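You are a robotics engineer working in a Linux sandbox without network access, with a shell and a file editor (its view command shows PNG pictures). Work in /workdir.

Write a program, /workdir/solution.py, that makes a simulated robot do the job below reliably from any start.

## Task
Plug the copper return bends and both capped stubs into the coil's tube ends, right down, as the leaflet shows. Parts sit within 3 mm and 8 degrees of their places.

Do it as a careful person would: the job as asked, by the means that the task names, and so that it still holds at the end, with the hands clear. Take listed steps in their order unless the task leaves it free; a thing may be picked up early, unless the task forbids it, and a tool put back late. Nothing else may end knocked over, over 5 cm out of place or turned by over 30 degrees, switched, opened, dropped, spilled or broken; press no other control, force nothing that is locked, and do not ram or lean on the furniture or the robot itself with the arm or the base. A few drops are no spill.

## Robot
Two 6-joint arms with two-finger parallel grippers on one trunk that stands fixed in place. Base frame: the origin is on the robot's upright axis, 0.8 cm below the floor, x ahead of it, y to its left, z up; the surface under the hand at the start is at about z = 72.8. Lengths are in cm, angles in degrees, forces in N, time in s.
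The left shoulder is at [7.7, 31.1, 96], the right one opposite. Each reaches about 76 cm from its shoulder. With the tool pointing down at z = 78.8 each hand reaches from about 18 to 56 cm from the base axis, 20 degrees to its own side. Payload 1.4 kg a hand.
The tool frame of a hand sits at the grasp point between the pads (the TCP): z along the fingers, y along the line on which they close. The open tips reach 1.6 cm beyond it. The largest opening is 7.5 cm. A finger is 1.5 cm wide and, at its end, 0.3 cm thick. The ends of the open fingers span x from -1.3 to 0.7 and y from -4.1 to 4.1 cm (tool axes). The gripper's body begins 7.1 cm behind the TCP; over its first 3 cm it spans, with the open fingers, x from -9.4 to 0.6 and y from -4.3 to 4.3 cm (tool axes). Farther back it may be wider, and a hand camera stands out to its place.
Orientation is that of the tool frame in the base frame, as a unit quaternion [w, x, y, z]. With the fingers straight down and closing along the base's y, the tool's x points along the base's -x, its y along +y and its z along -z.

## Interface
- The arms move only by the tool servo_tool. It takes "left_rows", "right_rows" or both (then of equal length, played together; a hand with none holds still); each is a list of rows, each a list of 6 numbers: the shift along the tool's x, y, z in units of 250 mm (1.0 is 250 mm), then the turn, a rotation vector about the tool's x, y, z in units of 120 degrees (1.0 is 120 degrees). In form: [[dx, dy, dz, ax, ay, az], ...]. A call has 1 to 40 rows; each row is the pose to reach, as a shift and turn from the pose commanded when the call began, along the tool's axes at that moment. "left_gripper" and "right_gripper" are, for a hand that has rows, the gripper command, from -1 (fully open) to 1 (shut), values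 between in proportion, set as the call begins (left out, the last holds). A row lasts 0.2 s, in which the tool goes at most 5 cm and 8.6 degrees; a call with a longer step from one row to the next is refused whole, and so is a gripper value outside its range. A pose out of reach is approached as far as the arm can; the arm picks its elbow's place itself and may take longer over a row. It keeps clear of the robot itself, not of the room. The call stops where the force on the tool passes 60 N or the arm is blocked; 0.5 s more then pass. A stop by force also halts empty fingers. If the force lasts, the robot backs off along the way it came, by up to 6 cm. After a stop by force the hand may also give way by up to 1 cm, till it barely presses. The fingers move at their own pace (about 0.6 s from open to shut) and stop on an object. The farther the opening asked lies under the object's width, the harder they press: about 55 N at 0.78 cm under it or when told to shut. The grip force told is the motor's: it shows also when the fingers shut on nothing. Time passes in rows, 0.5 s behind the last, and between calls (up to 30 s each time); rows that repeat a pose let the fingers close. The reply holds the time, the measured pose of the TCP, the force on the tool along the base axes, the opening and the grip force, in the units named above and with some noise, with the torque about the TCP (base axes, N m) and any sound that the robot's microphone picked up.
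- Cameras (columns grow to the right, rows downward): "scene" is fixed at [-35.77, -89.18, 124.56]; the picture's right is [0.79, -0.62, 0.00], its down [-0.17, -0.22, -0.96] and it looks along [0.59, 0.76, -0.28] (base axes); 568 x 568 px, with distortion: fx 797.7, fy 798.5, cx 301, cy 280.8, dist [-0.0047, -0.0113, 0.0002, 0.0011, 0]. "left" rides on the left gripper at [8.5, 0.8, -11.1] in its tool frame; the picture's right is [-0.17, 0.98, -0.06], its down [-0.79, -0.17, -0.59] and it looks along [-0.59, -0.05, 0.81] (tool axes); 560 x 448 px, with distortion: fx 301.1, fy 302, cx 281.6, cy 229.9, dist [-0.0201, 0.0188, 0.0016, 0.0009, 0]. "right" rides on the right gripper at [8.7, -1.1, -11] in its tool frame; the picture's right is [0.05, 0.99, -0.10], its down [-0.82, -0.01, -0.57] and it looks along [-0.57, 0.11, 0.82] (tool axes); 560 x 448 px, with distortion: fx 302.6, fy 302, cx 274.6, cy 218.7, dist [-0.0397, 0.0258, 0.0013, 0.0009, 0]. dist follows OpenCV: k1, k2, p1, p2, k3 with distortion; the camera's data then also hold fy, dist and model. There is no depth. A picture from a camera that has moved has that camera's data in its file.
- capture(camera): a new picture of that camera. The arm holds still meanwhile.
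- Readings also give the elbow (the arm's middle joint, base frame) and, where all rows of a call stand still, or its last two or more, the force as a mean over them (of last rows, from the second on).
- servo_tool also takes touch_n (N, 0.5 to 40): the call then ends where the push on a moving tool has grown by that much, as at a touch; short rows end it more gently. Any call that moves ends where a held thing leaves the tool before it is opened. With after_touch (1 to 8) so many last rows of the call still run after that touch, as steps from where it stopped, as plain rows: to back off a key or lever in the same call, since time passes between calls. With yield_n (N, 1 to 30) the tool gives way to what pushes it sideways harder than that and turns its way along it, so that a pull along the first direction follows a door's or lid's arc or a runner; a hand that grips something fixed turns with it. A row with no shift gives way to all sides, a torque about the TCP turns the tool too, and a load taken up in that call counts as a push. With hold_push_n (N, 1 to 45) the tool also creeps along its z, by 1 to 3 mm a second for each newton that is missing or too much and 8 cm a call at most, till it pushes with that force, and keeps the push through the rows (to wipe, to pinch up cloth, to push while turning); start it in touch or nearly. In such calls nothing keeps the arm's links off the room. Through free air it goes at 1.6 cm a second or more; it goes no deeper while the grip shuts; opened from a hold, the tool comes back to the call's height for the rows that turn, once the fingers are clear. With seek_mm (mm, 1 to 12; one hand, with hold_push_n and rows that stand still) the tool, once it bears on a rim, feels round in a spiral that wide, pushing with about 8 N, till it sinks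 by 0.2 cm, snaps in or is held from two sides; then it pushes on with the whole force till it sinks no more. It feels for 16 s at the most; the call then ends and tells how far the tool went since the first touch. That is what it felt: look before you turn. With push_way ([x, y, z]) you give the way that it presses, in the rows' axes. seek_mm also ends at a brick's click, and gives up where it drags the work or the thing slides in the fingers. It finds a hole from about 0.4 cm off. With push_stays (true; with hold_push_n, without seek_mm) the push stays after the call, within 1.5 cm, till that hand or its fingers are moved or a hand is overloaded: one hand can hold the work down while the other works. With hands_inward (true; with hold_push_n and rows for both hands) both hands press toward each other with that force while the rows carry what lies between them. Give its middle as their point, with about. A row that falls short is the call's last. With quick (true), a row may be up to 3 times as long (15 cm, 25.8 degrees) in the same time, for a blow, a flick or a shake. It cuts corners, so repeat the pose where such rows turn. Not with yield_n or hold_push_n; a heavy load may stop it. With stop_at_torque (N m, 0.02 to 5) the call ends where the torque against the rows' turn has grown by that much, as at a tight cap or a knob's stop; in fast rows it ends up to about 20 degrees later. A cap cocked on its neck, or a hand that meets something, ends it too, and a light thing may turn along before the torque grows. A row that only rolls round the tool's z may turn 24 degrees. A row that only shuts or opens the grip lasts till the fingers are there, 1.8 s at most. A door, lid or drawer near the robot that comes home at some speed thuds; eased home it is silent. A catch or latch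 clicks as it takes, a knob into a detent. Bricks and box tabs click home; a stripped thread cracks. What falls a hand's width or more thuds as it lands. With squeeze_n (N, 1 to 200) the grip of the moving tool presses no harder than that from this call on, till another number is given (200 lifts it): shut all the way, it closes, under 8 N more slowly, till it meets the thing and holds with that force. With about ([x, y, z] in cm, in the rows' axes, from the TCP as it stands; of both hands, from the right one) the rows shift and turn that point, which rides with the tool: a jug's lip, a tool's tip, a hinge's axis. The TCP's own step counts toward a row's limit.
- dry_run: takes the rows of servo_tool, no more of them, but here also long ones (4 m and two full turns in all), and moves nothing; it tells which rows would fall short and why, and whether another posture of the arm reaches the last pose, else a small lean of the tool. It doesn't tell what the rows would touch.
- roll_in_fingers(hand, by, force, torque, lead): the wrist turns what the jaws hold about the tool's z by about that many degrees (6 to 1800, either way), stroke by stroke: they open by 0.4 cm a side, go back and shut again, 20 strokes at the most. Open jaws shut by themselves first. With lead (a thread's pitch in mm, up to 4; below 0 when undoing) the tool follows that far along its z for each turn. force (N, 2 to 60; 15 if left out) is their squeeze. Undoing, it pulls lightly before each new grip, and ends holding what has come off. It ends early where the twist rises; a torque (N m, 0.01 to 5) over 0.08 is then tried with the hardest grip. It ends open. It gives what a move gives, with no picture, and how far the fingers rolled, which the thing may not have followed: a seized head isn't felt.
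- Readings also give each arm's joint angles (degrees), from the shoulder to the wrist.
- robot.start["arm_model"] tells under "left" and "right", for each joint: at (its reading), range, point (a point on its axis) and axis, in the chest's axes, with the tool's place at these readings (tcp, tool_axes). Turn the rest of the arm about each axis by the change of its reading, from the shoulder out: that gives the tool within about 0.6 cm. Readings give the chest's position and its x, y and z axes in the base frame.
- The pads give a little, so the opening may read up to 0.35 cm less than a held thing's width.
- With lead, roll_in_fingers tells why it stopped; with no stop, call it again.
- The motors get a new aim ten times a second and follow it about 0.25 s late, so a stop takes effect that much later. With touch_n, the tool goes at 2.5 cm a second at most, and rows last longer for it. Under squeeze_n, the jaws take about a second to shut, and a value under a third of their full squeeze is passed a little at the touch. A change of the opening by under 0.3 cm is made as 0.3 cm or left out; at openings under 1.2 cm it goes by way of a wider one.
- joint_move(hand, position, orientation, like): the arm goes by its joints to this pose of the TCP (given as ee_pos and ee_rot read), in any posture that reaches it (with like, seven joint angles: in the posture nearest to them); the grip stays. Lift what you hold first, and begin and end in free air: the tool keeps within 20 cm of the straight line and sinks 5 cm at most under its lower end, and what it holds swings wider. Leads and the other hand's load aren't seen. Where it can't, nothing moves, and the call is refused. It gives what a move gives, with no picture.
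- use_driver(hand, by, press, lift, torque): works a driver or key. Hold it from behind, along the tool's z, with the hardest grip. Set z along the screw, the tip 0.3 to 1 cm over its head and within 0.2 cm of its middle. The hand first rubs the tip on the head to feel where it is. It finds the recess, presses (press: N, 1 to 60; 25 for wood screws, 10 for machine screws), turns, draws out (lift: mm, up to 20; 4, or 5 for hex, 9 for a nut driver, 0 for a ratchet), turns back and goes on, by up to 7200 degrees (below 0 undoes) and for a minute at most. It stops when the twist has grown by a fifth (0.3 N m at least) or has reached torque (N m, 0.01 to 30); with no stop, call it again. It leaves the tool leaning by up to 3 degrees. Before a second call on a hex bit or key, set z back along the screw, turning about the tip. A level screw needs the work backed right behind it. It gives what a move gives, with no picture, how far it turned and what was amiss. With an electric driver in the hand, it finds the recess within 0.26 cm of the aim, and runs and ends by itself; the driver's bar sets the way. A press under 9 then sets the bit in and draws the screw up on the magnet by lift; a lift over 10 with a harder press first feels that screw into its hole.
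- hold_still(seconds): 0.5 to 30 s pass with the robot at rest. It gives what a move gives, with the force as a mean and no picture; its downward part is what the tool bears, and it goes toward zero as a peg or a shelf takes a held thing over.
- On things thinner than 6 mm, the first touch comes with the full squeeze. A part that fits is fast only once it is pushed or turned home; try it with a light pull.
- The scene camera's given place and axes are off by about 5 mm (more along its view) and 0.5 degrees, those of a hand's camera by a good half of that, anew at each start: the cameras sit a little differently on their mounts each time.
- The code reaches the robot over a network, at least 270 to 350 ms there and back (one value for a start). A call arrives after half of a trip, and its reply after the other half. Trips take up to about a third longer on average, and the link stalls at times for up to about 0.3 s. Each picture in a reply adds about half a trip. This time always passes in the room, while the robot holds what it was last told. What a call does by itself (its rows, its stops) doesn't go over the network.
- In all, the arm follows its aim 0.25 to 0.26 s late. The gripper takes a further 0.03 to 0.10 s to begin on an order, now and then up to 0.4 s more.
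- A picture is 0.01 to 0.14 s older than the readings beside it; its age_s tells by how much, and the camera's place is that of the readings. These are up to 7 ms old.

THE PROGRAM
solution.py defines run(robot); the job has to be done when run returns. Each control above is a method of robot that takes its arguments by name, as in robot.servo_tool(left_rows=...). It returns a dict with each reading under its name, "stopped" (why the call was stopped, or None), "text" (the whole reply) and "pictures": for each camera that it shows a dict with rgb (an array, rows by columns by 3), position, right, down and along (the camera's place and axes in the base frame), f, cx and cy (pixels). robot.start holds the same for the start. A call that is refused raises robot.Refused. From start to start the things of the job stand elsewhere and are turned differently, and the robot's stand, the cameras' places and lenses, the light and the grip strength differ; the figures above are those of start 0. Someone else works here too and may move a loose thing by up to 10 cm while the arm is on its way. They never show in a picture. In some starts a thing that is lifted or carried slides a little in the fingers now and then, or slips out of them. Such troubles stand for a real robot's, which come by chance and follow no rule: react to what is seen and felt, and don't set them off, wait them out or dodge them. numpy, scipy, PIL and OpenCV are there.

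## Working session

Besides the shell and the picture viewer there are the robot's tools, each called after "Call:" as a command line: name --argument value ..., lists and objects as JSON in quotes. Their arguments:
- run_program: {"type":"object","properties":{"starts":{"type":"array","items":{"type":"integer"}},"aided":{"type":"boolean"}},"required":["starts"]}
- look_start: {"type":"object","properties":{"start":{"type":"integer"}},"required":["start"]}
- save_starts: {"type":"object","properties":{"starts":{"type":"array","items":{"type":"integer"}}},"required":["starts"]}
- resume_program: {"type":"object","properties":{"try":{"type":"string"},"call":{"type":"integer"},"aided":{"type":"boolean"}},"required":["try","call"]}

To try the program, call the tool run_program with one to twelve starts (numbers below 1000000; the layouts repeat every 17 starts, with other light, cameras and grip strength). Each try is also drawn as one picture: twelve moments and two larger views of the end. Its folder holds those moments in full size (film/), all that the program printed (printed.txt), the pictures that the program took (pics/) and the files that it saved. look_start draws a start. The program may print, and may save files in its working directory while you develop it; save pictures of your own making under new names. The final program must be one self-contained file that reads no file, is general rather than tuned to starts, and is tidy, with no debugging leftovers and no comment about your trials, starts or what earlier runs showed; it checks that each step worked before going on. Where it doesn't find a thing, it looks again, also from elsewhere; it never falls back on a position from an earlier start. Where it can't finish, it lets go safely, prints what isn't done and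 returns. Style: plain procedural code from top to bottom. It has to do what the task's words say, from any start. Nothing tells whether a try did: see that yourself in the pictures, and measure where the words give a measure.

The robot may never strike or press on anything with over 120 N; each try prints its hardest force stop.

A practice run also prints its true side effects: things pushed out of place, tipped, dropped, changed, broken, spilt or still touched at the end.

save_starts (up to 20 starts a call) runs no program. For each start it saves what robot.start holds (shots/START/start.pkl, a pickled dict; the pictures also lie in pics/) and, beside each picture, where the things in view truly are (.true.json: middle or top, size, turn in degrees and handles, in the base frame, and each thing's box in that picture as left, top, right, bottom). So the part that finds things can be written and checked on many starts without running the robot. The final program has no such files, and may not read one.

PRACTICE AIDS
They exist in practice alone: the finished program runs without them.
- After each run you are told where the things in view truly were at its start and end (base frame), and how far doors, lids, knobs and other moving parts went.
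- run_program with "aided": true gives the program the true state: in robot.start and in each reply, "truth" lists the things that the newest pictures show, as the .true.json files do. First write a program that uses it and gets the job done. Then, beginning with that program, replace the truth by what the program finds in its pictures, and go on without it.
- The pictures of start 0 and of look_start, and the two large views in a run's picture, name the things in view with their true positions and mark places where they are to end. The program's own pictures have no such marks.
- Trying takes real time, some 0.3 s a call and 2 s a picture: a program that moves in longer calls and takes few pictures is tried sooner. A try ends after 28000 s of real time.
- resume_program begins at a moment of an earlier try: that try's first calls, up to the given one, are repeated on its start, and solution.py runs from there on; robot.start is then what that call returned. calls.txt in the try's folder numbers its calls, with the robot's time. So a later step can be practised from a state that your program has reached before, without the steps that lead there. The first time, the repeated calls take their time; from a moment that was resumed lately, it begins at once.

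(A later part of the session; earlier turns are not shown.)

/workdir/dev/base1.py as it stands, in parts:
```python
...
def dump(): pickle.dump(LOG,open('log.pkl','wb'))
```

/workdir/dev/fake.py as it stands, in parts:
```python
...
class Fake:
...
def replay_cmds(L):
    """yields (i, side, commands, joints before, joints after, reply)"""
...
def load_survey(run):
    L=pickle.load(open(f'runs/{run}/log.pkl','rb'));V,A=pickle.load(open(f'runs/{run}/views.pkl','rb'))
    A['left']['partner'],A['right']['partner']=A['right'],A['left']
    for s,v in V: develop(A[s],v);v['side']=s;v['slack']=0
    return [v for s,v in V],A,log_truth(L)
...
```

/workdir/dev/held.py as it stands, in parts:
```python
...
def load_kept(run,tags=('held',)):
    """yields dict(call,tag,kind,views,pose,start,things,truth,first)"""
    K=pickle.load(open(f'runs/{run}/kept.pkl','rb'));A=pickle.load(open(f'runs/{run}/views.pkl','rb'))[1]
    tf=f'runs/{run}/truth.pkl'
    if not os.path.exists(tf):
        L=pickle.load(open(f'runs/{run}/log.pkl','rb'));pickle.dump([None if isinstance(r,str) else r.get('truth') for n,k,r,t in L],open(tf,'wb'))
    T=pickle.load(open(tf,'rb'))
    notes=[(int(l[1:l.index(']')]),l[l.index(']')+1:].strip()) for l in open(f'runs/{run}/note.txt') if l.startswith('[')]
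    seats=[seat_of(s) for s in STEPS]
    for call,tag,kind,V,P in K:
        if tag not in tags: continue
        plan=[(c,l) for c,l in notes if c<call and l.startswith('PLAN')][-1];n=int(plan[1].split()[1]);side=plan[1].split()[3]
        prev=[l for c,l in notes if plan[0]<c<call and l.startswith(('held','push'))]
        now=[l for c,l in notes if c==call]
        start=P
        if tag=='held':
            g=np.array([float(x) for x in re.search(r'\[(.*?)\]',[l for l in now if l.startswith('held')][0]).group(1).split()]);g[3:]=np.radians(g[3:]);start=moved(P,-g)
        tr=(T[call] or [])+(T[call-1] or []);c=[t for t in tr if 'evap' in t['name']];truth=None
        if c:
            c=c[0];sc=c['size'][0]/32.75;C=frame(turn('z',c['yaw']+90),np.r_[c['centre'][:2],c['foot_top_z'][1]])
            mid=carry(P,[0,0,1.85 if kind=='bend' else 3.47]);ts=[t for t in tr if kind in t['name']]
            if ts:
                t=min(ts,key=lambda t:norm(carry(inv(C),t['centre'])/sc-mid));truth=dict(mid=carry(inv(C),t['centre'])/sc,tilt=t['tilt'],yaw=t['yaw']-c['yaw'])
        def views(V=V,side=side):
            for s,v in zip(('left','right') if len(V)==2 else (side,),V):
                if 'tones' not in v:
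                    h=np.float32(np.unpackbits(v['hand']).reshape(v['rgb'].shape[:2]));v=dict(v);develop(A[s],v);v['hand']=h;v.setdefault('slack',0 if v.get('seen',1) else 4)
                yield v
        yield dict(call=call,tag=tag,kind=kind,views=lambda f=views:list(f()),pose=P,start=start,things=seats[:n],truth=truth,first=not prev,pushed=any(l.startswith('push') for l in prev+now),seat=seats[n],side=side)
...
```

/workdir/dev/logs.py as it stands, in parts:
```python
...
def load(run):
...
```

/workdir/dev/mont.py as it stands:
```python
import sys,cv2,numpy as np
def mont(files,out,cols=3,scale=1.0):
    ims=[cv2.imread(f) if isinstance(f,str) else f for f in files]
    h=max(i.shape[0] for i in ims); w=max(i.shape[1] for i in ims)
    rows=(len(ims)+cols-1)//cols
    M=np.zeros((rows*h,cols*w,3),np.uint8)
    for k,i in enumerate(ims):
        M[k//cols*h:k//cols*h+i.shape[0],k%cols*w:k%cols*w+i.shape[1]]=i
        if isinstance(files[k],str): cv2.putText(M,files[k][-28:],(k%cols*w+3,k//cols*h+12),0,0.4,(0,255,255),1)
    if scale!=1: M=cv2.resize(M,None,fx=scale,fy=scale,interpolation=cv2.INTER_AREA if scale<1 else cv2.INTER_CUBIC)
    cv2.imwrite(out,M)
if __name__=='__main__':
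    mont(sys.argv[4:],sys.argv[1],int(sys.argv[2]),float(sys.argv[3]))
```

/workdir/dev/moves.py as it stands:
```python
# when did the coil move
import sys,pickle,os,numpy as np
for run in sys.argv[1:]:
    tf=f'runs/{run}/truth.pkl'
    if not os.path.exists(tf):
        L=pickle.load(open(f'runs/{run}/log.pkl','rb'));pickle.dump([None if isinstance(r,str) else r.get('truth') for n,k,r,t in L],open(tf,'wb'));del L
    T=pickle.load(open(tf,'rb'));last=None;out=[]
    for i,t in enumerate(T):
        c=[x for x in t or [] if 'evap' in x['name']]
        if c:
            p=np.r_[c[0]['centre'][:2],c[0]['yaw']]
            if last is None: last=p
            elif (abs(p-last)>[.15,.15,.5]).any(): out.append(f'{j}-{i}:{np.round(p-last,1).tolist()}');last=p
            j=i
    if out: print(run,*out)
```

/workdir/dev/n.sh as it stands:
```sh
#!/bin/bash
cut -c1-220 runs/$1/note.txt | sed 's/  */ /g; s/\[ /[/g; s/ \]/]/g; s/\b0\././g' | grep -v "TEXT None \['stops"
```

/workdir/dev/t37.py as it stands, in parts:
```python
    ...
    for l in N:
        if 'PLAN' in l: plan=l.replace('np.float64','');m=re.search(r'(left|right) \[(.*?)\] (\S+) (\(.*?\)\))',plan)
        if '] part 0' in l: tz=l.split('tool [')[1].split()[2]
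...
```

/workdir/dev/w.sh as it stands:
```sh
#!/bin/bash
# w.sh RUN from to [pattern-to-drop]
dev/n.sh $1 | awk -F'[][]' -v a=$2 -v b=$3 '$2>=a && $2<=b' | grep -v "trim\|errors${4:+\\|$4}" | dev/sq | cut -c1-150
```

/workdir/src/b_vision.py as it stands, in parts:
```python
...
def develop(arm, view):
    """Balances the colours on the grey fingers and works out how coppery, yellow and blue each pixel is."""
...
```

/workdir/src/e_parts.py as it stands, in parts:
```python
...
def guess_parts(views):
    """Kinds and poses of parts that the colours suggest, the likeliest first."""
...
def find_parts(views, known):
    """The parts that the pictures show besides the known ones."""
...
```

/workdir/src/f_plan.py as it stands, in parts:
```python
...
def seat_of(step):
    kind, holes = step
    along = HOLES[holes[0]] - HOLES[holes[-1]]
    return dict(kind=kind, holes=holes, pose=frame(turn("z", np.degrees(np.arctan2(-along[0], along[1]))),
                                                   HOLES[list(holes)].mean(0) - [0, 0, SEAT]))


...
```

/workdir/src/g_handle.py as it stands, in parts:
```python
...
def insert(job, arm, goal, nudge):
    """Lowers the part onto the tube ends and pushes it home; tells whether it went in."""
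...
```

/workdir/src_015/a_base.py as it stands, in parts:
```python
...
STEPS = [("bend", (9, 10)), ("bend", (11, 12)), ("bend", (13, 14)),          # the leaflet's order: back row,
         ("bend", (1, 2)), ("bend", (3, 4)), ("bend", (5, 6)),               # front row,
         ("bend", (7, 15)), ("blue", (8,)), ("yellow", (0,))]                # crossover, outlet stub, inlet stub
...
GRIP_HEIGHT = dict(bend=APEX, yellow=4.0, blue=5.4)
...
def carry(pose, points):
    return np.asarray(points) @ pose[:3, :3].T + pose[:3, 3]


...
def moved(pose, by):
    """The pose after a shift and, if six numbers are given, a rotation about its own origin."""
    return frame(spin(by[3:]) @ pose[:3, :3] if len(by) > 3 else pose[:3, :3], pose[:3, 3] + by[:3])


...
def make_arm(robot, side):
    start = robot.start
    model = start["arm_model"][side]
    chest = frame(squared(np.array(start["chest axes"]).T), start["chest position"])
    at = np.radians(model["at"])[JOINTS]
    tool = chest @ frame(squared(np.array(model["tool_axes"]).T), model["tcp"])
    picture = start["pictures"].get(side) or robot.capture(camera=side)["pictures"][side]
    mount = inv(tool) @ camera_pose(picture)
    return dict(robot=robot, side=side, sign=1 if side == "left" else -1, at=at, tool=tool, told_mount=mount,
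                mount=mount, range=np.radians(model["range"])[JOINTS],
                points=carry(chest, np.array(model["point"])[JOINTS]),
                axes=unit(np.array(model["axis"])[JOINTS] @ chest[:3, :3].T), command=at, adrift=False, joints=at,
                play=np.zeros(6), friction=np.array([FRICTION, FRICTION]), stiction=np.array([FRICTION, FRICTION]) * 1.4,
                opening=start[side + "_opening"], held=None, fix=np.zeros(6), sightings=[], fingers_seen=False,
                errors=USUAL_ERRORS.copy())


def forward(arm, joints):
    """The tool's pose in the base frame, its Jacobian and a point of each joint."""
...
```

View /workdir/v/a.png

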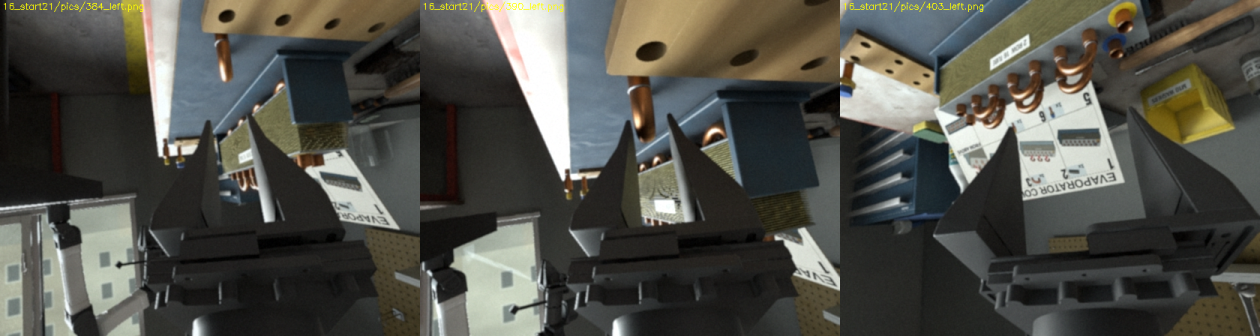

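```bash
cd /workdir && cat > dev/t40.py <<'EOF'
import sys,re,glob,pickle;sys.path.insert(0,'dev')
from fake import *
rows=[]
for f in sorted(glob.glob(sys.argv[1])):
    run=f.split('/')[1];N=[(int(l[1:l.index(']')]),l[l.index(']')+2:].replace('np.float64','')) for l in open(f) if l.startswith('[')]
    of=f'runs/{run}/open.pkl'
    if not os.path.exists(of):
        L=pickle.load(open(f'runs/{run}/log.pkl','rb'));pickle.dump([{} if isinstance(r,str) else {s:r.get(s+'_opening') for s in('left','right')} for n,k,r,t in L],open(of,'wb'))
    O=pickle.load(open(of,'rb'));cur=None
    for c,l in N:
        if l.startswith('PLAN'):
            m=re.search(r'PLAN (\d) (\w+) (\w+) \[(.*?)\] (\S+) \((-?\d+), (-?\d+), (-?\d+)',l);cur=dict(run=run,n=int(m[1]),kind=m[2],side=m[3],up=float(m[5]),grip=(int(m[6]),int(m[7]),int(m[8])),held=None,set='',c=None);rows.append(cur)
        elif cur and l.startswith('grip'): cur['c']=c;cur['op']=[O[i].get(cur['side']) for i in range(c,min(len(O),c+9)) if O[i].get(cur['side']) is not None]
        elif cur and l.startswith('held') and cur['held'] is None: cur['held']=np.array([float(x) for x in re.search(r'\[(.*?)\]',l)[1].split()])
        elif cur and l.startswith('SETBACK'): cur['set']+=l[8:].strip()[-22:]+'; '
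G={}
for r in rows:
    if r['kind']=='bend' and r['up']>.5 and r['held'] is not None: G.setdefault((abs(r['grip'][0]),r['grip'][1]),[]).append(norm(r['held'][3:]))
for k in sorted(G): print(k,len(G[k]),'turn',np.percentile(G[k],[50,90,100]).round(1))
for r in rows:
    if r['set'] and r['c'] or (r['held'] is not None and r['up']>.5 and norm(r['held'][3:5])>8): print(r['run'],r['c'],r['n'],r['kind'],r['side'],r['up'],r['grip'],r['op'],None if r['held'] is None else r['held'].round(1),r['set'][:60])
EOF
python3 dev/t40.py 'runs/01[56]*/note.txt' | dev/sq
```

```text
(0, -18) 5 turn [1.9 2.8 3.]
(0, 12) 11 turn [2.8 3.5 5.8]
(0, 27) 44 turn [1.8 4.7 20.3]
(0, 42) 9 turn [1.4 2.5 3.6]
(24, -18) 1 turn [23.5 23.5 23.5]
(24, -3) 6 turn [11.7 23.6 27.]
(24, 12) 26 turn [3. 4.9 10.3]
(24, 27) 30 turn [3. 12.4 24.2]
(24, 42) 2 turn [2.9 3.3 3.4]
(36, 12) 12 turn [4.3 5.9 8.2]
(36, 27) 4 turn [6.2 8.5 8.9]
(48, 27) 1 turn [2.2 2.2 2.2]
015_start0 259 4 bend left 1.0 (0, 27, 0) [1.05, 1.05, 1.05, 1.05, 1.05] [-. .3 .4 -.8 .1 .5] s not sit in its place; 
015_start0 333 4 bend left 1.0 (24, 27, 0) [1.08, 1.05, 1.07, 1.05, 1.05] [1. .3 -1.4 -7.6 -7.9 3.2] s badly in the fingers; 
015_start0 472 4 bend left -.0 (79, -3, 22) [.0, 2.3, 2.3, 2.3, 7.5, 7.5, 7.5] None a grip missed its part; 
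015_start0 519 4 bend left -.0 (79, 27, -22) [1.23, 1.23, .0, .0, .0, .0, 7.5, 7.5] None s badly in the fingers; ped out of the fingers; 
015_start0 570 4 bend left -.0 (-90, -18, 62) [.0, 2.3, 2.3, 2.3] None a grip missed its part; 
015_start10 111 1 bend right -.0 (-79, 12, -22) [1.29, 1.29, 1.29, 1.26, 1.26, 1.26] [-1. .8 .2 14.7 14.2 2.] s badly in the fingers; 
015_start10 173 1 bend right -.0 (-79, 12, -22) [1.29, 1.29, 1.29, 1.29, 1.29, 1.29] [-.5 .4 .1 2.8 2.4 -.3] s badly in the fingers; 
015_start10 376 4 bend left 1.0 (0, 27, 0) [1.12, 1.12, 1.12, 1.12, 1.12, 1.12] [-.1 1.2 .4 11.3 -1.7 -10.5] s not sit in its place; 
015_start3 173 2 bend right 1.0 (-24, 27, 0) [1.17, 1.1, 1.03, 1.03, 1.03, 1.03] [1.3 -.7 . -11.8 -21.1 -2.1] 
015_start3 219 3 bend left 1.0 (-24, -3, 0) [1.06, 1.06, 1.06, 1.06, 1.06, 1.06] [.9 -.1 .5 -1.4 -20.1 .3] 
015_start3 376 6 bend right .0 (-79, 12, 0) [1.21, 1.21, 1.21, 1.21, 1.21, 1.21] [-.8 -.3 .2 -3.9 6.9 3.2] s badly in the fingers; 
015_start5 82 0 bend left 1.0 (-24, -18, 0) [1.19, 1.16, 1.05, 1.05, 1.05, 1.05] [1.1 .1 .5 3.9 -23.2 1.1] 
015_start5 200 3 bend left 1.0 (-24, -3, 0) [1.19, 1.09, 1.05, 1.05, 1.05, 1.05] [1. .2 .2 5.4 -19.4 .6] could not be measured; 
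015_start5 311 3 bend left 1.0 (24, -3, 0) [1.05, 1.05, 1.05, 1.05, 1.05, 1.05] [1.2 .2 .6 1.9 -26.9 -2.2] 
015_start9 122 1 bend right 1.0 (-24, 27, 0) [1.15, 1.11, 1.08, 1.08, 1.08, 1.07] [.6 . . 2.2 -11.3 -.] s badly in the fingers; ped out of the fingers; 
015_start9 369 5 bend right 1.0 (-24, 12, 0) [1.16, 1.11, 1.11, 1.11, 1.11] [.4 -.2 .1 -2.1 -9.5 -3.3] 
015_start9 409 6 bend right .2 (79, 12, 0) [1.0, 1.0, .99, .99, .98, .97] [-.1 -1.4 .5 -29.3 4.1 38.] s badly in the fingers; 
015_start9 509 6 bend right -.0 (79, 12, 0) [.0, 2.3, 2.3, 2.3, 2.3, 2.3, 2.3] None a grip missed its part; 
016_start18 395 7 blue left 1.0 (0, 40, 0) [.84, 3.36, 3.36, 3.36, 7.5, 7.5, 7.5] None a grip missed its part; e next place was found; e next place
016_start19 320 5 bend right 1.0 (0, 27, 0) [1.03, 1.03, 1.03, 1.03, 1.03, 1.03, 1.03] [1.1 -1.5 -.6 -16. -12.4 -.2] 
016_start26 127 1 bend right 1.0 (-24, 27, 0) [1.15, 1.15, 1.15, 1.15, 1.15, 1.01, 1.01, 1.01, 1.01] [1.1 -.2 .1 -.9 -20. -.5] s badly in the fingers; 
016_start26 240 2 bend right 1.0 (-24, 27, 0) [1.03, 1.03, 1.03, 1.03, 1.03, 1.03, 1.03] [1.1 -.2 .4 -. -21.6 -.4] s badly in the fingers; ped out of the fingers; 
016_start28 138 1 bend left 1.0 (36, 27, 0) [1.16, 1.16, 1.16, 1.16, 1.16, 1.16, 1.16] [-.2 -. -.1 -1.3 8.2 3.2] 
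016_start34 123 1 bend left 1.0 (0, 27, 0) [1.03, 1.03, 1.03, 1.03, 1.03, 1.03, 1.03] [. .2 -. .5 -1.1 1.5] y not sit in its place; 
```

```bash
cd /workdir && cat > solution.py <<'EOF'
def run(robot):
    print(robot.start["text"][:900])
EOF
cat > dev/t41.py <<'EOF'
import sys,resource,time;sys.path.insert(0,'dev')
from fake import *
import fake
fake.say=lambda *a:None
M=lambda s:print(s,resource.getrusage(0).ru_maxrss//1024,'MB',int(time.process_time()),'s')
M('import')
V,A=pickle.load(open('runs/016_start21/views3.pkl','rb'))
for s,v in V: develop(A[s],v)
V=[v for s,v in V];M(f'{len(V)} views')
g=guess_parts(V);M(f'{len(g)} guesses');del g
f=find_parts(V,[seat_of(s) for s in STEPS[:6]]);M('found %d'%len(f))
EOF
OMP_NUM_THREADS=1 python3 dev/t41.py
```

```text
import 96 MB 0 s
30 views 335 MB 0 s
4960 guesses 533 MB 9 s
found 2 533 MB 25 s
```

Call:
resume_program --try "016_start21" --call 355 --aided true

```text
start 21: the program ran to its end; ended at 679 s after 0 calls; force stops 0; side effects: bend on the floor; picture: runs/017_start21/film.png
truly, at the start (base frame, cm): return bend middle [44.7, 29.3, 74.0], turned -68.0 degrees; return bend middle [48.5, 36.0, 74.0], turned 91.0 degrees; return bend middle [53.5, 36.1, 74.0], turned 91.0 degrees; return bend middle [61.1, 36.6, 74.0], turned -87.0 degrees; return bend middle [49.5, -12.7, 74.0], turned 91.0 degrees; return bend middle [54.4, -12.6, 74.0], turned 91.0 degrees; return bend middle [60.6, -20.4, 73.1], turned 78.0 degrees; yellow capped inlet stub middle [40.3, -13.8, 74.8], turned -56.0 degrees; blue capped outlet stub middle [44.4, -17.2, 75.7], turned 164.0 degrees
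truly, at the end (base frame, cm): return bend middle [33.3, 17.4, 64.5], turned 176.0 degrees; return bend middle [57.9, 18.5, 86.0], turned 91.0 degrees; return bend middle [54.6, 20.3, 86.0], turned 91.0 degrees; return bend middle [58.1, 10.9, 86.0], turned -89.0 degrees; return bend middle [54.7, 12.7, 86.0], turned 91.0 degrees; return bend middle [54.9, 5.2, 86.0], turned 91.0 degrees; return bend middle [58.2, 3.3, 86.0], turned 91.0 degrees; yellow capped inlet stub middle [40.3, -13.8, 74.8], turned -56.0 degrees; blue capped outlet stub middle [44.4, -17.2, 75.7], turned 164.0 degrees; evaporator coil middle [56.4, 11.8, 78.7], turned -89.0 degrees; coil job board middle [51.5, 11.7, 72.2], turned -89.0 degrees; paint brush middle [68.1, 36.5, 72.0], turned -89.0 degrees; coil leaflet middle [73.2, -3.3, 84.4], turned -89.0 degrees; wire brush middle [75.0, 35.3, 73.3], turned -83.0 degrees; long nose pliers middle [85.6, 5.4, 72.0], turned -86.0 degrees; nut driver middle [83.4, 34.4, 72.6], turned -82.0 degrees
truly, parts that move: degreaser spray trigger turns from 0 (shut) to 20 (open) degrees: -0 at the start, -0 to -0 on the way, -0 at the end
time: 679.3
left_ee_pos: [46.76, 16.45, 85.71]
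left_ee_rot: [0.232, 0.46, 0.815, -0.267]
left_force: [-0.2, -0.1, -0.2]
left_moment: [0.0, 0.01, 0.02]
left_opening: 0.0
left_finger_force: 41.3
left_joint angles: [7.7, 31.8, 0.0, 96.3, 35.6, 51.3, -45.4]
left_elbow: [21.78, 27.91, 118.41]
right_ee_pos: [30.02, -45.8, 100.27]
right_ee_rot: [0.09, 0.21, 0.973, -0.02]
right_force: [-0.2, -0.2, 0.1]
right_moment: [0.02, 0.01, 0.0]
right_opening: 2.33
right_finger_force: 0.1
right_joint angles: [-32.9, 3.3, 0.0, 95.1, 71.1, 88.5, -8.4]
right_elbow: [9.0, -31.89, 122.39]
left joints allow a turn about the tool's z of: [70.0, -170.0]
chest position: [0.0, -0.01, 96.0]
chest axes: [[1.0, 0.0, 0.0], [0.0, 1.0, 0.0], [0.0, 0.0, 1.0]]
stopped in row 8 (left hand): the held thing left the tool; the commanded pose is now the measured one
```

```bash
cd /workdir && cat > dev/t42.py <<'EOF'
import sys;sys.path.insert(0,'dev')
from fake import *
for run in sys.argv[1:]:
    L=pickle.load(open(f'runs/{run}/log.pkl','rb'));A={s:make_arm(Fake(L),s) for s in('left','right')}
    for i,s,C,b,a,r in replay_cmds(L):
        if r['stopped'] and 'left the tool' in r['stopped']:
            row=int(r['stopped'].split()[3]);F=lambda q:forward(A[s],q)[0]
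            T=F(a);print(run,i,s,'row',row,'of',len(C)-1,'from',F(b)[:3,3].round(1),'to',F(C[-1])[:3,3].round(1),'stop',T[:3,3].round(1),'v/row',(F(C[row])-F(C[row-1]))[:3,3].round(1),'x',T[:3,0].round(1),'z',T[:3,2].round(1))
            old=[t['centre'] for n,k,q,_ in L[:i] if not isinstance(q,str) for t in q.get('truth') or [] if 'bend' in t['name']]
            new={tuple(t['centre']) for n,k,q,_ in L[i+1:i+45] if not isinstance(q,str) for t in q.get('truth') or [] if 'bend' in t['name'] and norm(np.array(old)-t['centre'],axis=1).min()>.3}
            print('    landed',new)
EOF
python3 dev/t42.py 014_start14 015_start0 015_start9 016_start26 | dev/sq
```

```text
014_start14 465 right row 7 of 7 from [50.2 -4.7 76.6] to [50.7 -4.4 80.5] stop [50. -5. 78.3] v/row [. . .] x [.3 -.9 -.4] z [.3 .5 -.8]
 landed set()
015_start0 521 left row 5 of 7 from [31. 22.3 77.5] to [31.2 19. 77.9] stop [31.1 18.8 77.9] v/row [. . .] x [-.3 -.9 -.4] z [.3 .3 -.9]
 landed {(33.2, 21.2, 74.3)}
015_start9 131 right row 18 of 20 from [58.6 -4.6 92.1] to [46.8 -15.1 77.3] stop [47.1 -14.6 78.3] v/row [. . .] x [-.2 -.9 -.4] z [.3 .3 -.9]
 landed {(49.1, -14.8, 72.8)}
016_start26 251 right row 12 of 19 from [57.7 -11.7 92.1] to [45.2 -18.8 77.4] stop [44.7 -14.2 84.8] v/row [.6 -1.3 -2.2] x [-.3 -.9 -.4] z [.2 .4 -.9]
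 landed {(45.8, -11.5, 72.8)}
```

```bash
cd /workdir && cat > dev/t43.py <<'EOF'
import sys,re,glob,numpy as np
np.set_printoptions(precision=2,suppress=True,linewidth=200)
R=[]
for f in sorted(glob.glob(sys.argv[1])):
    for l in open(f):
        l=l.replace('np.float64','')
        if 'PLAN' in l: R.append(dict(t=f.split('/')[1]+' '+re.sub(' +',' ',l)[:62].replace('PLAN',''),s=[]))
        m=re.match(r'\[\d+\] part (\S+) \[(.*?)\] (\S+)',l)
        if m: R[-1]['s'].append([float(x) for x in m[2].split()]+[float(m[3])])
A=[]
for r in R:
    if not r['s']: continue
    s=np.array(r['s']);c=np.linalg.norm(np.cumsum(s[:,:2],0),axis=1);A.append((c.max(),s[:,4].min(),s[:2,4].min(),np.abs(np.cumsum(s[:,3])).max()))
    if c.max()>.42 or s[:2,4].min()<.68: print(r['t'],c,s[:,4])
print(len(A),np.percentile(A,[1,5,50,90,95,99],axis=0))
EOF
python3 dev/t43.py 'runs/01[56]*/note.txt' | dev/sq; cat dev/t24.py dev/p24.sh
```

```text
015_start0 [461] 4 bend left [-11. 14. -12.] -.00 (79, -3, 22, (.4 [.24 .23 .53] [.91 .94 .42]
015_start10 [66] 0 bend left [-2. 23. -12.] 1.00 (0, 27, 0, (1.4)) 1 [1.23 .1 .16 .13] [.77 .66 .75 .87]
015_start10 [221] 1 bend left [-12. -5. -12.] .00 (90, 12, 22, (.5) [.17 .08 .11 .12] [.66 .66 .61 .58]
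015_start10 [365] 4 bend left [-16. 11. -13.] 1.00 (0, 27, 0, (1.4)) [.78 .99 1.09 1.25] [.85 .77 .73 .69]
015_start10 [476] 5 bend left [-12. 1. -12.] -.00 (90, 27, 0, (.5)) [.55 .11 .06 .19] [.65 .76 .72 .79]
015_start10 [546] 6 bend right [-7. 7. -12.] .00 (79, -3, 22, (.4) [.11 .38 .37 .51] [.9 .9 .88 .89]
015_start11 [109] 1 bend left [2. 23. -13.] 1.00 (36, 27, 0, (1.1)) [1.47 1.44 1.45 1.48] [.94 .97 .96 .97]
015_start11 [148] 2 bend right [2. -23. -12.] 1.00 (-24, 27, 0, (1.2 [.48 .43 .42 .38] [.98 .96 .96 .89]
015_start12 [188] 3 bend right [3. -29. -13.] -.00 (-90, 42, -22, ( [.32 .04 .12 .08] [.76 .64 .59 .55]
015_start14 [148] 2 bend right [2. -23. -12.] 1.00 (-24, 27, 0, (1.2 [.15 .49 .44 .42] [.96 .98 .96 .93]
015_start16 [399] 8 yellow left [-11. -16. -13.] 1.00 (0, 40, 0, 1.4) [.26 .75 .3 .23] [.87 .78 .92 .91]
015_start5 [299] 3 bend left [-10. 9. -12.] 1.00 (24, -3, 0, (1.5)) [.38 .46 .47 .48] [.68 .8 .8 .64]
015_start5 [366] 4 bend left [-13. 15. -12.] 1.00 (0, 27, 0, (1.4)) [.38 .53 .6 .56] [.95 .92 .92 .8]
015_start5 [561] 7 blue left [-14. -28. -13.] 1.00 (0, 32, 0, 1.4) 1 [.4 .47 .49 .52] [.98 .99 .94 .86]
015_start5 [613] 8 yellow left [-14. -22. -13.] 1.00 (0, 32, 0, 1.4) [.43 .41 .47 .46] [.91 .9 .9 .95]
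015_start6 [353] 7 blue right [-13. -28. -12.] 1.00 (0, 40, 0, 1.4) [.44 .15 .21 .23] [.94 .9 .92 .9]
015_start8 [191] 3 bend left [-11. 10. -13.] 1.00 (0, 12, 0, (1.4)) [.86 .88 .95 1.] [.82 .85 .81 .84]
015_start8 [365] 7 blue left [-16. -31. -13.] 1.00 (0, 40, 0, 1.4) 2 [.43 .27 .32] [.96 .97 .98]
015_start9 [315] 4 bend right [-13. -9. -12.] .00 (-90, 12, -22, (0 [.53 .46 .4 .29] [.85 .91 .92 .94]
015_start9 [457] 6 bend right [-9. -9. -12.] -.00 (79, 12, 0, (.4 [.16 2.63] [.93 .]
016_start18 [163] 2 bend right [-3. -23. -12.] 1.00 (0, 27, 0, (1.4) [.42 .42 .4 .3] [.99 .99 .99 .94]
016_start18 [382] 7 blue left [-15. -27. -12.] 1.00 (0, 40, 0, 1.4) 2 [.96 1.14 1.03 1.01] [.52 .55 .64 .46]
016_start19 [308] 5 bend right [-11. -33. -13.] 1.00 (0, 27, 0, (1.4) [.01 .05 .09 .1] [.72 .61 .97 .98]
016_start19 [372] 6 bend right [2. -23. -12.] 1.00 (0, 27, 0, (1.4)) [.68 .51 .5 .53] [.9 .95 .96 .94]
016_start19 [475] 8 yellow left [-11. -16. -13.] 1.00 (0, 32, 0, 1.4) [.46 .39 .41 .31] [.78 .84 .89 .93]
016_start20 [365] 7 blue left [-13. -27. -12.] 1.00 (0, 24, 0, 1.4) 1 [.43 .42 .38 .41] [.93 .93 .97 .97]
016_start22 [78] 0 bend left [3. 5. -1.] .40 (36, 27, 0, (1.1)) 1.7 [.33] [.19]
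016_start24 [444] 8 yellow left [-15. -19. -12.] 1.00 (0, 40, 0, 1.4) [.25 .51 .45 .5] [.89 .88 .88 .82]
016_start26 [595] 8 yellow left [-14. -19. -13.] 1.00 (0, 40, 0, 1.4) [.45 .16 .14 .15] [.92 .95 .92 .93]
016_start27 [75] 0 bend right [-8. -28. -12.] -.20 (-79, 27, -44, ( [.36 .43 .4] [.64 .65 .58]
016_start27 [443] 7 blue left [-14. -20. -12.] 1.00 (0, 32, 0, 1.4) 1 [.29 .26 .5 .38] [1. .95 .83 .88]
016_start27 [482] 8 yellow left [-16. -15. -13.] 1.00 (0, 32, 0, 1.4) [.43 .49 .47 .44] [.87 .91 .8 .82]
016_start28 [385] 7 blue left [-16. -23. -13.] 1.00 (0, 48, 0, 1.4) 1 [.45 .29 .25 .24] [.98 .96 .91 .93]
016_start31 [389] 7 blue left [-13. -32. -13.] 1.00 (0, 32, 0, 1.4) 1 [.3 .4 .43 .48] [.98 .99 .98 .92]
016_start32 [190] 3 bend left [2. 23. -12.] 1.00 (0, 42, 0, (1.4)) 1 [.34 .46 .51 .53] [.89 .86 .82 .81]
016_start34 [208] 2 bend right [-2. -23. -12.] 1.00 (0, 27, 0, (1.4) [.22 .41 .43 .4] [.99 .96 .88 .91]
016_start34 [459] 7 blue left [-12. -25. -13.] 1.00 (0, 32, 0, 1.4) 1 [.49 .85 .81 .96] [.98 .98 .71 .83]
222 [[.06 .24 .54 .18]
 [.11 .61 .71 .23]
 [.24 .91 .94 1.04]
 [.47 .96 .98 6.07]
 [.53 .97 .99 12.27]
 [1.24 .98 .99 17.87]]
import sys,time;sys.path.insert(0,'dev')
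import fake
from fake import *
for run in sys.argv[1:]:
    V,A,T=load_survey(run);G=[];fake.say=lambda *a:G.append(a);t0=time.time()
    F=find_parts(V,[]);E=[];O=[]
    if len(F)<9: F+=find_parts(V,F);say('second')
    pickle.dump(F,open(f'runs/{run}/parts.pkl','wb'))
    for f in F:
        m=carry(f['pose'],[0,0,1.85 if f['kind']=='bend' else 3.45]);t=min(T,key=lambda t:norm(t['mid']-m));e=m-t['mid'];tl=np.degrees(np.arccos(min(1,f['pose'][2,2])));t['hit']=norm(e)<2 or t.get('hit')
        y=f['pose'][:3,1];dy=(np.degrees(np.arctan2(-y[0],y[1]))-t['yaw']+90)%180-90 if f['kind']=='bend' else 0;E.append(np.r_[e,f.get('score',1),f.get('share',1)])
        if norm(e)>.6 or abs(tl-t['tilt'])>5 or abs(dy)>5 or f['kind']!=t['kind']: O.append(('  ',f['kind'],t['mid'].round(),'err',e.round(1),'tilt',int(tl),t['tilt'],'dyaw',int(dy),E[-1][3:]))
    say('==',run[9:],len(F),'fits',len(G),'t',int(time.time()-t0),'extra',*[np.r_[g[2],-g[4],g[3][:2].round()] for g in G if g[0]=='extra'][:2],'min',np.min(E,0)[3:])
    for t in T:
        if not t.get('hit'): O.append(('   MISSED',t['kind'],t['mid'].round(),t['tilt'],np.array([(g[2],g[4]) for g in G if norm(g[3]-t['mid'])<2][:2]).ravel()))
    for o in O[:3]: say(*o)
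R=$(ls runs/01[234]_*/views.pkl | cut -d/ -f2); echo $R | xargs -n 8 -P2 sh -c 'OMP_NUM_THREADS=1 python3 dev/t24.py "$@" > /tmp/o_$1.txt 2>&1' _; cat /tmp/o_*.txt | sed 's/  */ /g; s/\b0\././g'; rm /tmp/o_*
```

```bash
cd /workdir && cat > dev/t44.py <<'EOF'
from held import *
R=[]
for run in sorted(f.split('/')[1] for f in glob.glob(sys.argv[1])):
    A=pickle.load(open(f'runs/{run}/views.pkl','rb'))[1];K=pickle.load(open(f'runs/{run}/kept.pkl','rb'));K={(c,t):(k,[v['camera'] for v in V],P) for c,t,k,V,P in K};cur=None
    for l in open(f'runs/{run}/note.txt'):
        l=l.replace('np.float64','')
        if not l.startswith('['): continue
        c=int(l[1:l.index(']')]);nums=lambda i=1:np.array([float(x) for x in re.findall(r'\[(.*?)\]',l)[i].split()])
        if 'PLAN' in l: w=l.split();cur=dict(t=run+' '+re.sub(' +',' ',l)[:58].replace('PLAN',''),side=w[4],kind=w[3],cor=np.zeros(3),done=False)
        elif '] part' in l: cur['cor']+=nums()[:3];k,C,P=K[c,'pick'];cur['R']=(C[0]@inv(A[cur['side']]['mount']))[:3,:3];cur['up']=P[2,2]
        elif '] grip' in l: cur['g']=nums()[:3]
        elif '] held' in l and not cur['done']:
            cur['done']=True;k,C,P=K[c,'held'];g=nums();g[3:]=np.radians(g[3:]);S=moved(P,-g);p=[0,0,GRIP_HEIGHT[k]]
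            Rt=(C[cur['side']=='right']@inv(A[cur['side']]['mount']))[:3,:3]
            if cur['up']>.5: R.append((cur['t'],k,(carry(P,p)-carry(S,p))@Rt+cur['g']*[1,0,1],cur['cor']@cur['R']))
for kind in('bend','blue','yellow'):
    E=np.array([r[2] for r in R if r[1]==kind]);C=np.array([r[3] for r in R if r[1]==kind])
    print(kind,len(E),'left over mean',E.mean(0),'sd',E.std(0),'corr mean',C.mean(0),'sd',C.std(0),'without corr sd',(E+C).std(0))
for r in R:
    if norm(r[2])>.45 or norm(r[3])>.55: print(r[0],'left',r[2].round(1),'corr',r[3].round(1))
EOF
OMP_NUM_THREADS=1 python3 dev/t44.py 'runs/01[56]*/note.txt' | dev/sq; dev/w.sh 016_start22 50 82 track| cut -c1-200; grep FOUND runs/016_start22/note.txt | dev/sq
```

```text
bend 151 left over mean [.04 .01 .01] sd [.21 .08 .22] corr mean [. -.05 .02] sd [.18 .16 .16] without corr sd [.23 .17 .22]
blue 21 left over mean [-.03 .02 .06] sd [.17 .07 .19] corr mean [-.05 .09 -.08] sd [.22 .2 .22] without corr sd [.14 .17 .18]
yellow 21 left over mean [.03 -.02 -.09] sd [.09 .06 .18] corr mean [-.11 .04 .11] sd [.1 .16 .19] without corr sd [.12 .17 .15]
015_start0 [132] 1 bend left [2. 23. -12.] 1.00 (0, 27, 0, (1.4 left [.3 -. -.4] corr [-.2 -. .2]
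015_start0 [248] 4 bend left [-2. 23. -12.] 1.00 (0, 27, 0, (1. left [.2 -. -.5] corr [-.2 .1 .2]
015_start0 [321] 4 bend left [-2. 1. -1.] 1.00 (24, 27, 0, (1.2) left [1.5 -.1 1.] corr [-.1 -.1 .3]
015_start10 [365] 4 bend left [-16. 11. -13.] 1.00 (0, 27, 0, (1. left [.6 -.3 -.7] corr [-1.1 .2 .5]
015_start11 [109] 1 bend left [2. 23. -13.] 1.00 (36, 27, 0, (1. left [-. .1 .3] corr [.3 -1.1 -.9]
015_start14 [400] 8 yellow left [-14. -23. -13.] 1.00 (0, 24, 0, left [.2 -. -.5] corr [-.2 . .3]
015_start5 [366] 4 bend left [-13. 15. -12.] 1.00 (0, 27, 0, (1. left [.1 -. -.3] corr [-.3 -.5 .1]
015_start5 [413] 5 bend right [-6. -31. -13.] 1.00 (-24, 42, 0, left [-.1 -.5 .4] corr [.3 . -.2]
015_start5 [561] 7 blue left [-14. -28. -13.] 1.00 (0, 32, 0, 1. left [-.1 -.1 .1] corr [.1 .4 -.5]
015_start8 [191] 3 bend left [-11. 10. -13.] 1.00 (0, 12, 0, (1. left [.8 -. -.2] corr [-.9 .3 .2]
016_start19 [308] 5 bend right [-11. -33. -13.] 1.00 (0, 27, 0, ( left [.9 -.4 .5] corr [.1 -.1 -.1]
016_start27 [324] 5 bend right [-15. 11. -12.] 1.00 (0, 27, 0, (1 left [-1.2 .2 .6] corr [-.1 .2 .4]
016_start34 [299] 4 bend left [-2. 23. -12.] 1.00 (0, 27, 0, (1. left [-.6 -.3 1.1] corr [.1 .2 -.]
016_start34 [459] 7 blue left [-12. -25. -13.] 1.00 (0, 32, 0, 1. left [.5 -. -.6] corr [-.8 . .6]
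[78] FOUND ('b', [-14.3, -27.6, -12.5], 1.0, .94) ('y', [-14.2, -21.6, -12.5], 1.0, .91) ('b', [2.5, 23.2, -12.5], 1.0, .88) ('b', [-2.4, 23.1, -12.5]
[78] FOUND ('b', [-14.3, -27.6, -12.5], 1.0, .94) ('y', [-14.2, -21.6, -12.5], 1.0, .91) ('b', [2.5, 23.2, -12.5], 1.0, .88) ('b', [-2.4, 23.1, -12.5]
[78] on coil [2.8 5.18 -1.23] .37 .68 .48169315
[78] PLAN 0 bend left [3. 5. -1.] .40 (36, 27, 0, (1.1)) 1.77 1.02
[81] part 10 [-.24 .22 -.01 5.13] .19 tool [-.78 -.35 .12 -.42 1.93 4.45]
[81] SETBACK a part is not where it was seen
[78] FOUND ('b', [-14.3, -27.6, -12.5], 1.0, .94) ('y', [-14.2, -21.6, -12.5], 1.0, .91) ('b', [2.5, 23.2, -12.5], 1.0, .88) ('b', [-2.4, 23.1, -12.5], 1.0, .9) ('b', [-6.4, -30.7, -13.4], 1.0, .95) ('b', [-2.4, -23.1, -12.5], 1.0, .91) ('b', [-13.0, 15.2, -12.5], 1.0, .85) ('b', [-9.1, 14.4, -12.5], 1.0, .77)
[78] FOUND ('b', [-14.3, -27.6, -12.5], 1.0, .94) ('y', [-14.2, -21.6, -12.5], 1.0, .91) ('b', [2.5, 23.2, -12.5], 1.0, .88) ('b', [-2.4, 23.1, -12.5], 1.0, .9) ('b', [-6.4, -30.7, -13.4], 1.0, .95) ('b', [-2.4, -23.1, -12.5], 1.0, .91) ('b', [-13.0, 15.2, -12.5], 1.0, .85) ('b', [-9.1, 14.4, -12.5], 1.0, .77)
[120] FOUND ('b', [-14.3, -27.7, -12.5], 1.0, .91) ('y', [-14.2, -21.6, -12.5], 1.0, .85) ('b', [2.6, 23.2, -12.5], 1.0, .86) ('b', [-2.5, 23.1, -12.5], 1.0, .91) ('b', [-2.4, -23.2, -12.5], 1.0, .93) ('b', [-13.0, 15.2, -12.5], 1.0, .86) ('b', [-6.4, -30.8, -13.4], 1.0, .92) ('b', [-9.2, 14.4, -12.5], 1.0, .79) ('b', [3.0, -30.7, -13.4], 1.0, .94)
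```

```bash
cd /workdir && cat > dev/t45.py <<'EOF'
import sys,re,glob,numpy as np
np.set_printoptions(precision=2,suppress=True,linewidth=200)
R={};P=[];T=[]
for f in sorted(glob.glob(sys.argv[1])):
    prev='';n=0
    for l in open(f):
        m=re.match(r'\[(\d+)\]\s+check \((.*?)\) (\S+) \[(.*?)\](?: TRUE \[(.*?)\])?',l)
        if m:
            order=['9, 10','11, 12','13, 14','1, 2','3, 4','5, 6','7, 15','8,','0,'].index(m[2])
            if 'track' not in prev: n=order+1
            cls=('inspect' if 'track' in prev else 'direct',order<n);v=(float(m[3]),float(m[4].split()[2]));R.setdefault(cls,[]).append(v)
            if (order<n and (v[0]<.74 or abs(v[1])>.18)) or (order>=n and v[0]>.5 and abs(v[1])<.5): print(f.split('/')[1],cls,re.sub(' +',' ',l.strip()))
        else: prev=l
        m=re.match(r'\[\d+\] pull \[(.*?)\] (\S+)',l)
        if m: P.append((len(m[1].split()),float(m[2])))
        m=re.match(r'\[\d+\] track \w+ (\S+) (\S+) (\S+) (\S+) (\w+)',l)
        if m:
            x,y,a,s=map(float,m.groups()[:4]);T.append((np.linalg.norm([x,y,15*np.radians(a)]),s,m[5]=='True'))
            if T[-1][0]>.36: print(f.split('/')[1],l.strip())
for k,v in R.items(): print(k,len(v),np.percentile(v,[0,5,50,95,100],axis=0).T.round(2).tolist())
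print('pull',np.percentile(P,[0,50,90,99,100],axis=0).T.tolist());print('track',len(T),np.percentile(T,[0,5,50,95,100],axis=0).T.round(2).tolist())
EOF
python3 dev/t45.py 'runs/016*/note.txt' | dev/sq;  python3 dev/moves.py 016_start{34,18,19,22,24,27,28,32,26,20,31}; grep -h "push" runs/016*/note.txt | awk '{print $3}' | sort | uniq -c; grep -h "TEXT\|REFUSED" runs/016*/note.txt | cut -d' ' -f2- | cut -c1-100 | sort | uniq -c | sort -rn | head
```

```text
016_start34 ('direct', True) [168] check (11, 12) .69 [-.03 .07 -.03 .31 1.88 1.1] TRUE [-.05 .08 -.05] 0
('inspect', False) 20 [[.1, .1, .22, .36, .37], [-2.01, -1.92, -1.82, -1.19, -.39]]
('direct', True) 97 [[.69, .84, .95, .99, 1.0], [-.14, -.06, -.03, .01, .03]]
('inspect', True) 130 [[.88, .92, .97, .99, 1.0], [-.08, -.06, -.04, -.0, .01]]
pull [[1.0, 2.0, 4.0, 6.0, 6.0], [1.5, 1.5, 4.5, 7.5, 7.5]]
track 227 [[.02, .04, .1, .19, .29], [.57, .71, .84, .92, .95], [.0, .0, .0, .0, .0]]
    101 0
     10 14
      2 21
    101 8
    301 TEXT ['head pan, tilt: [-8.9, 62.3]']
      1 TEXT stopped in row 12 (right hand): the held thing left the tool; the commanded pose is now the mea
      1 TEXT ['heard: thud']
```

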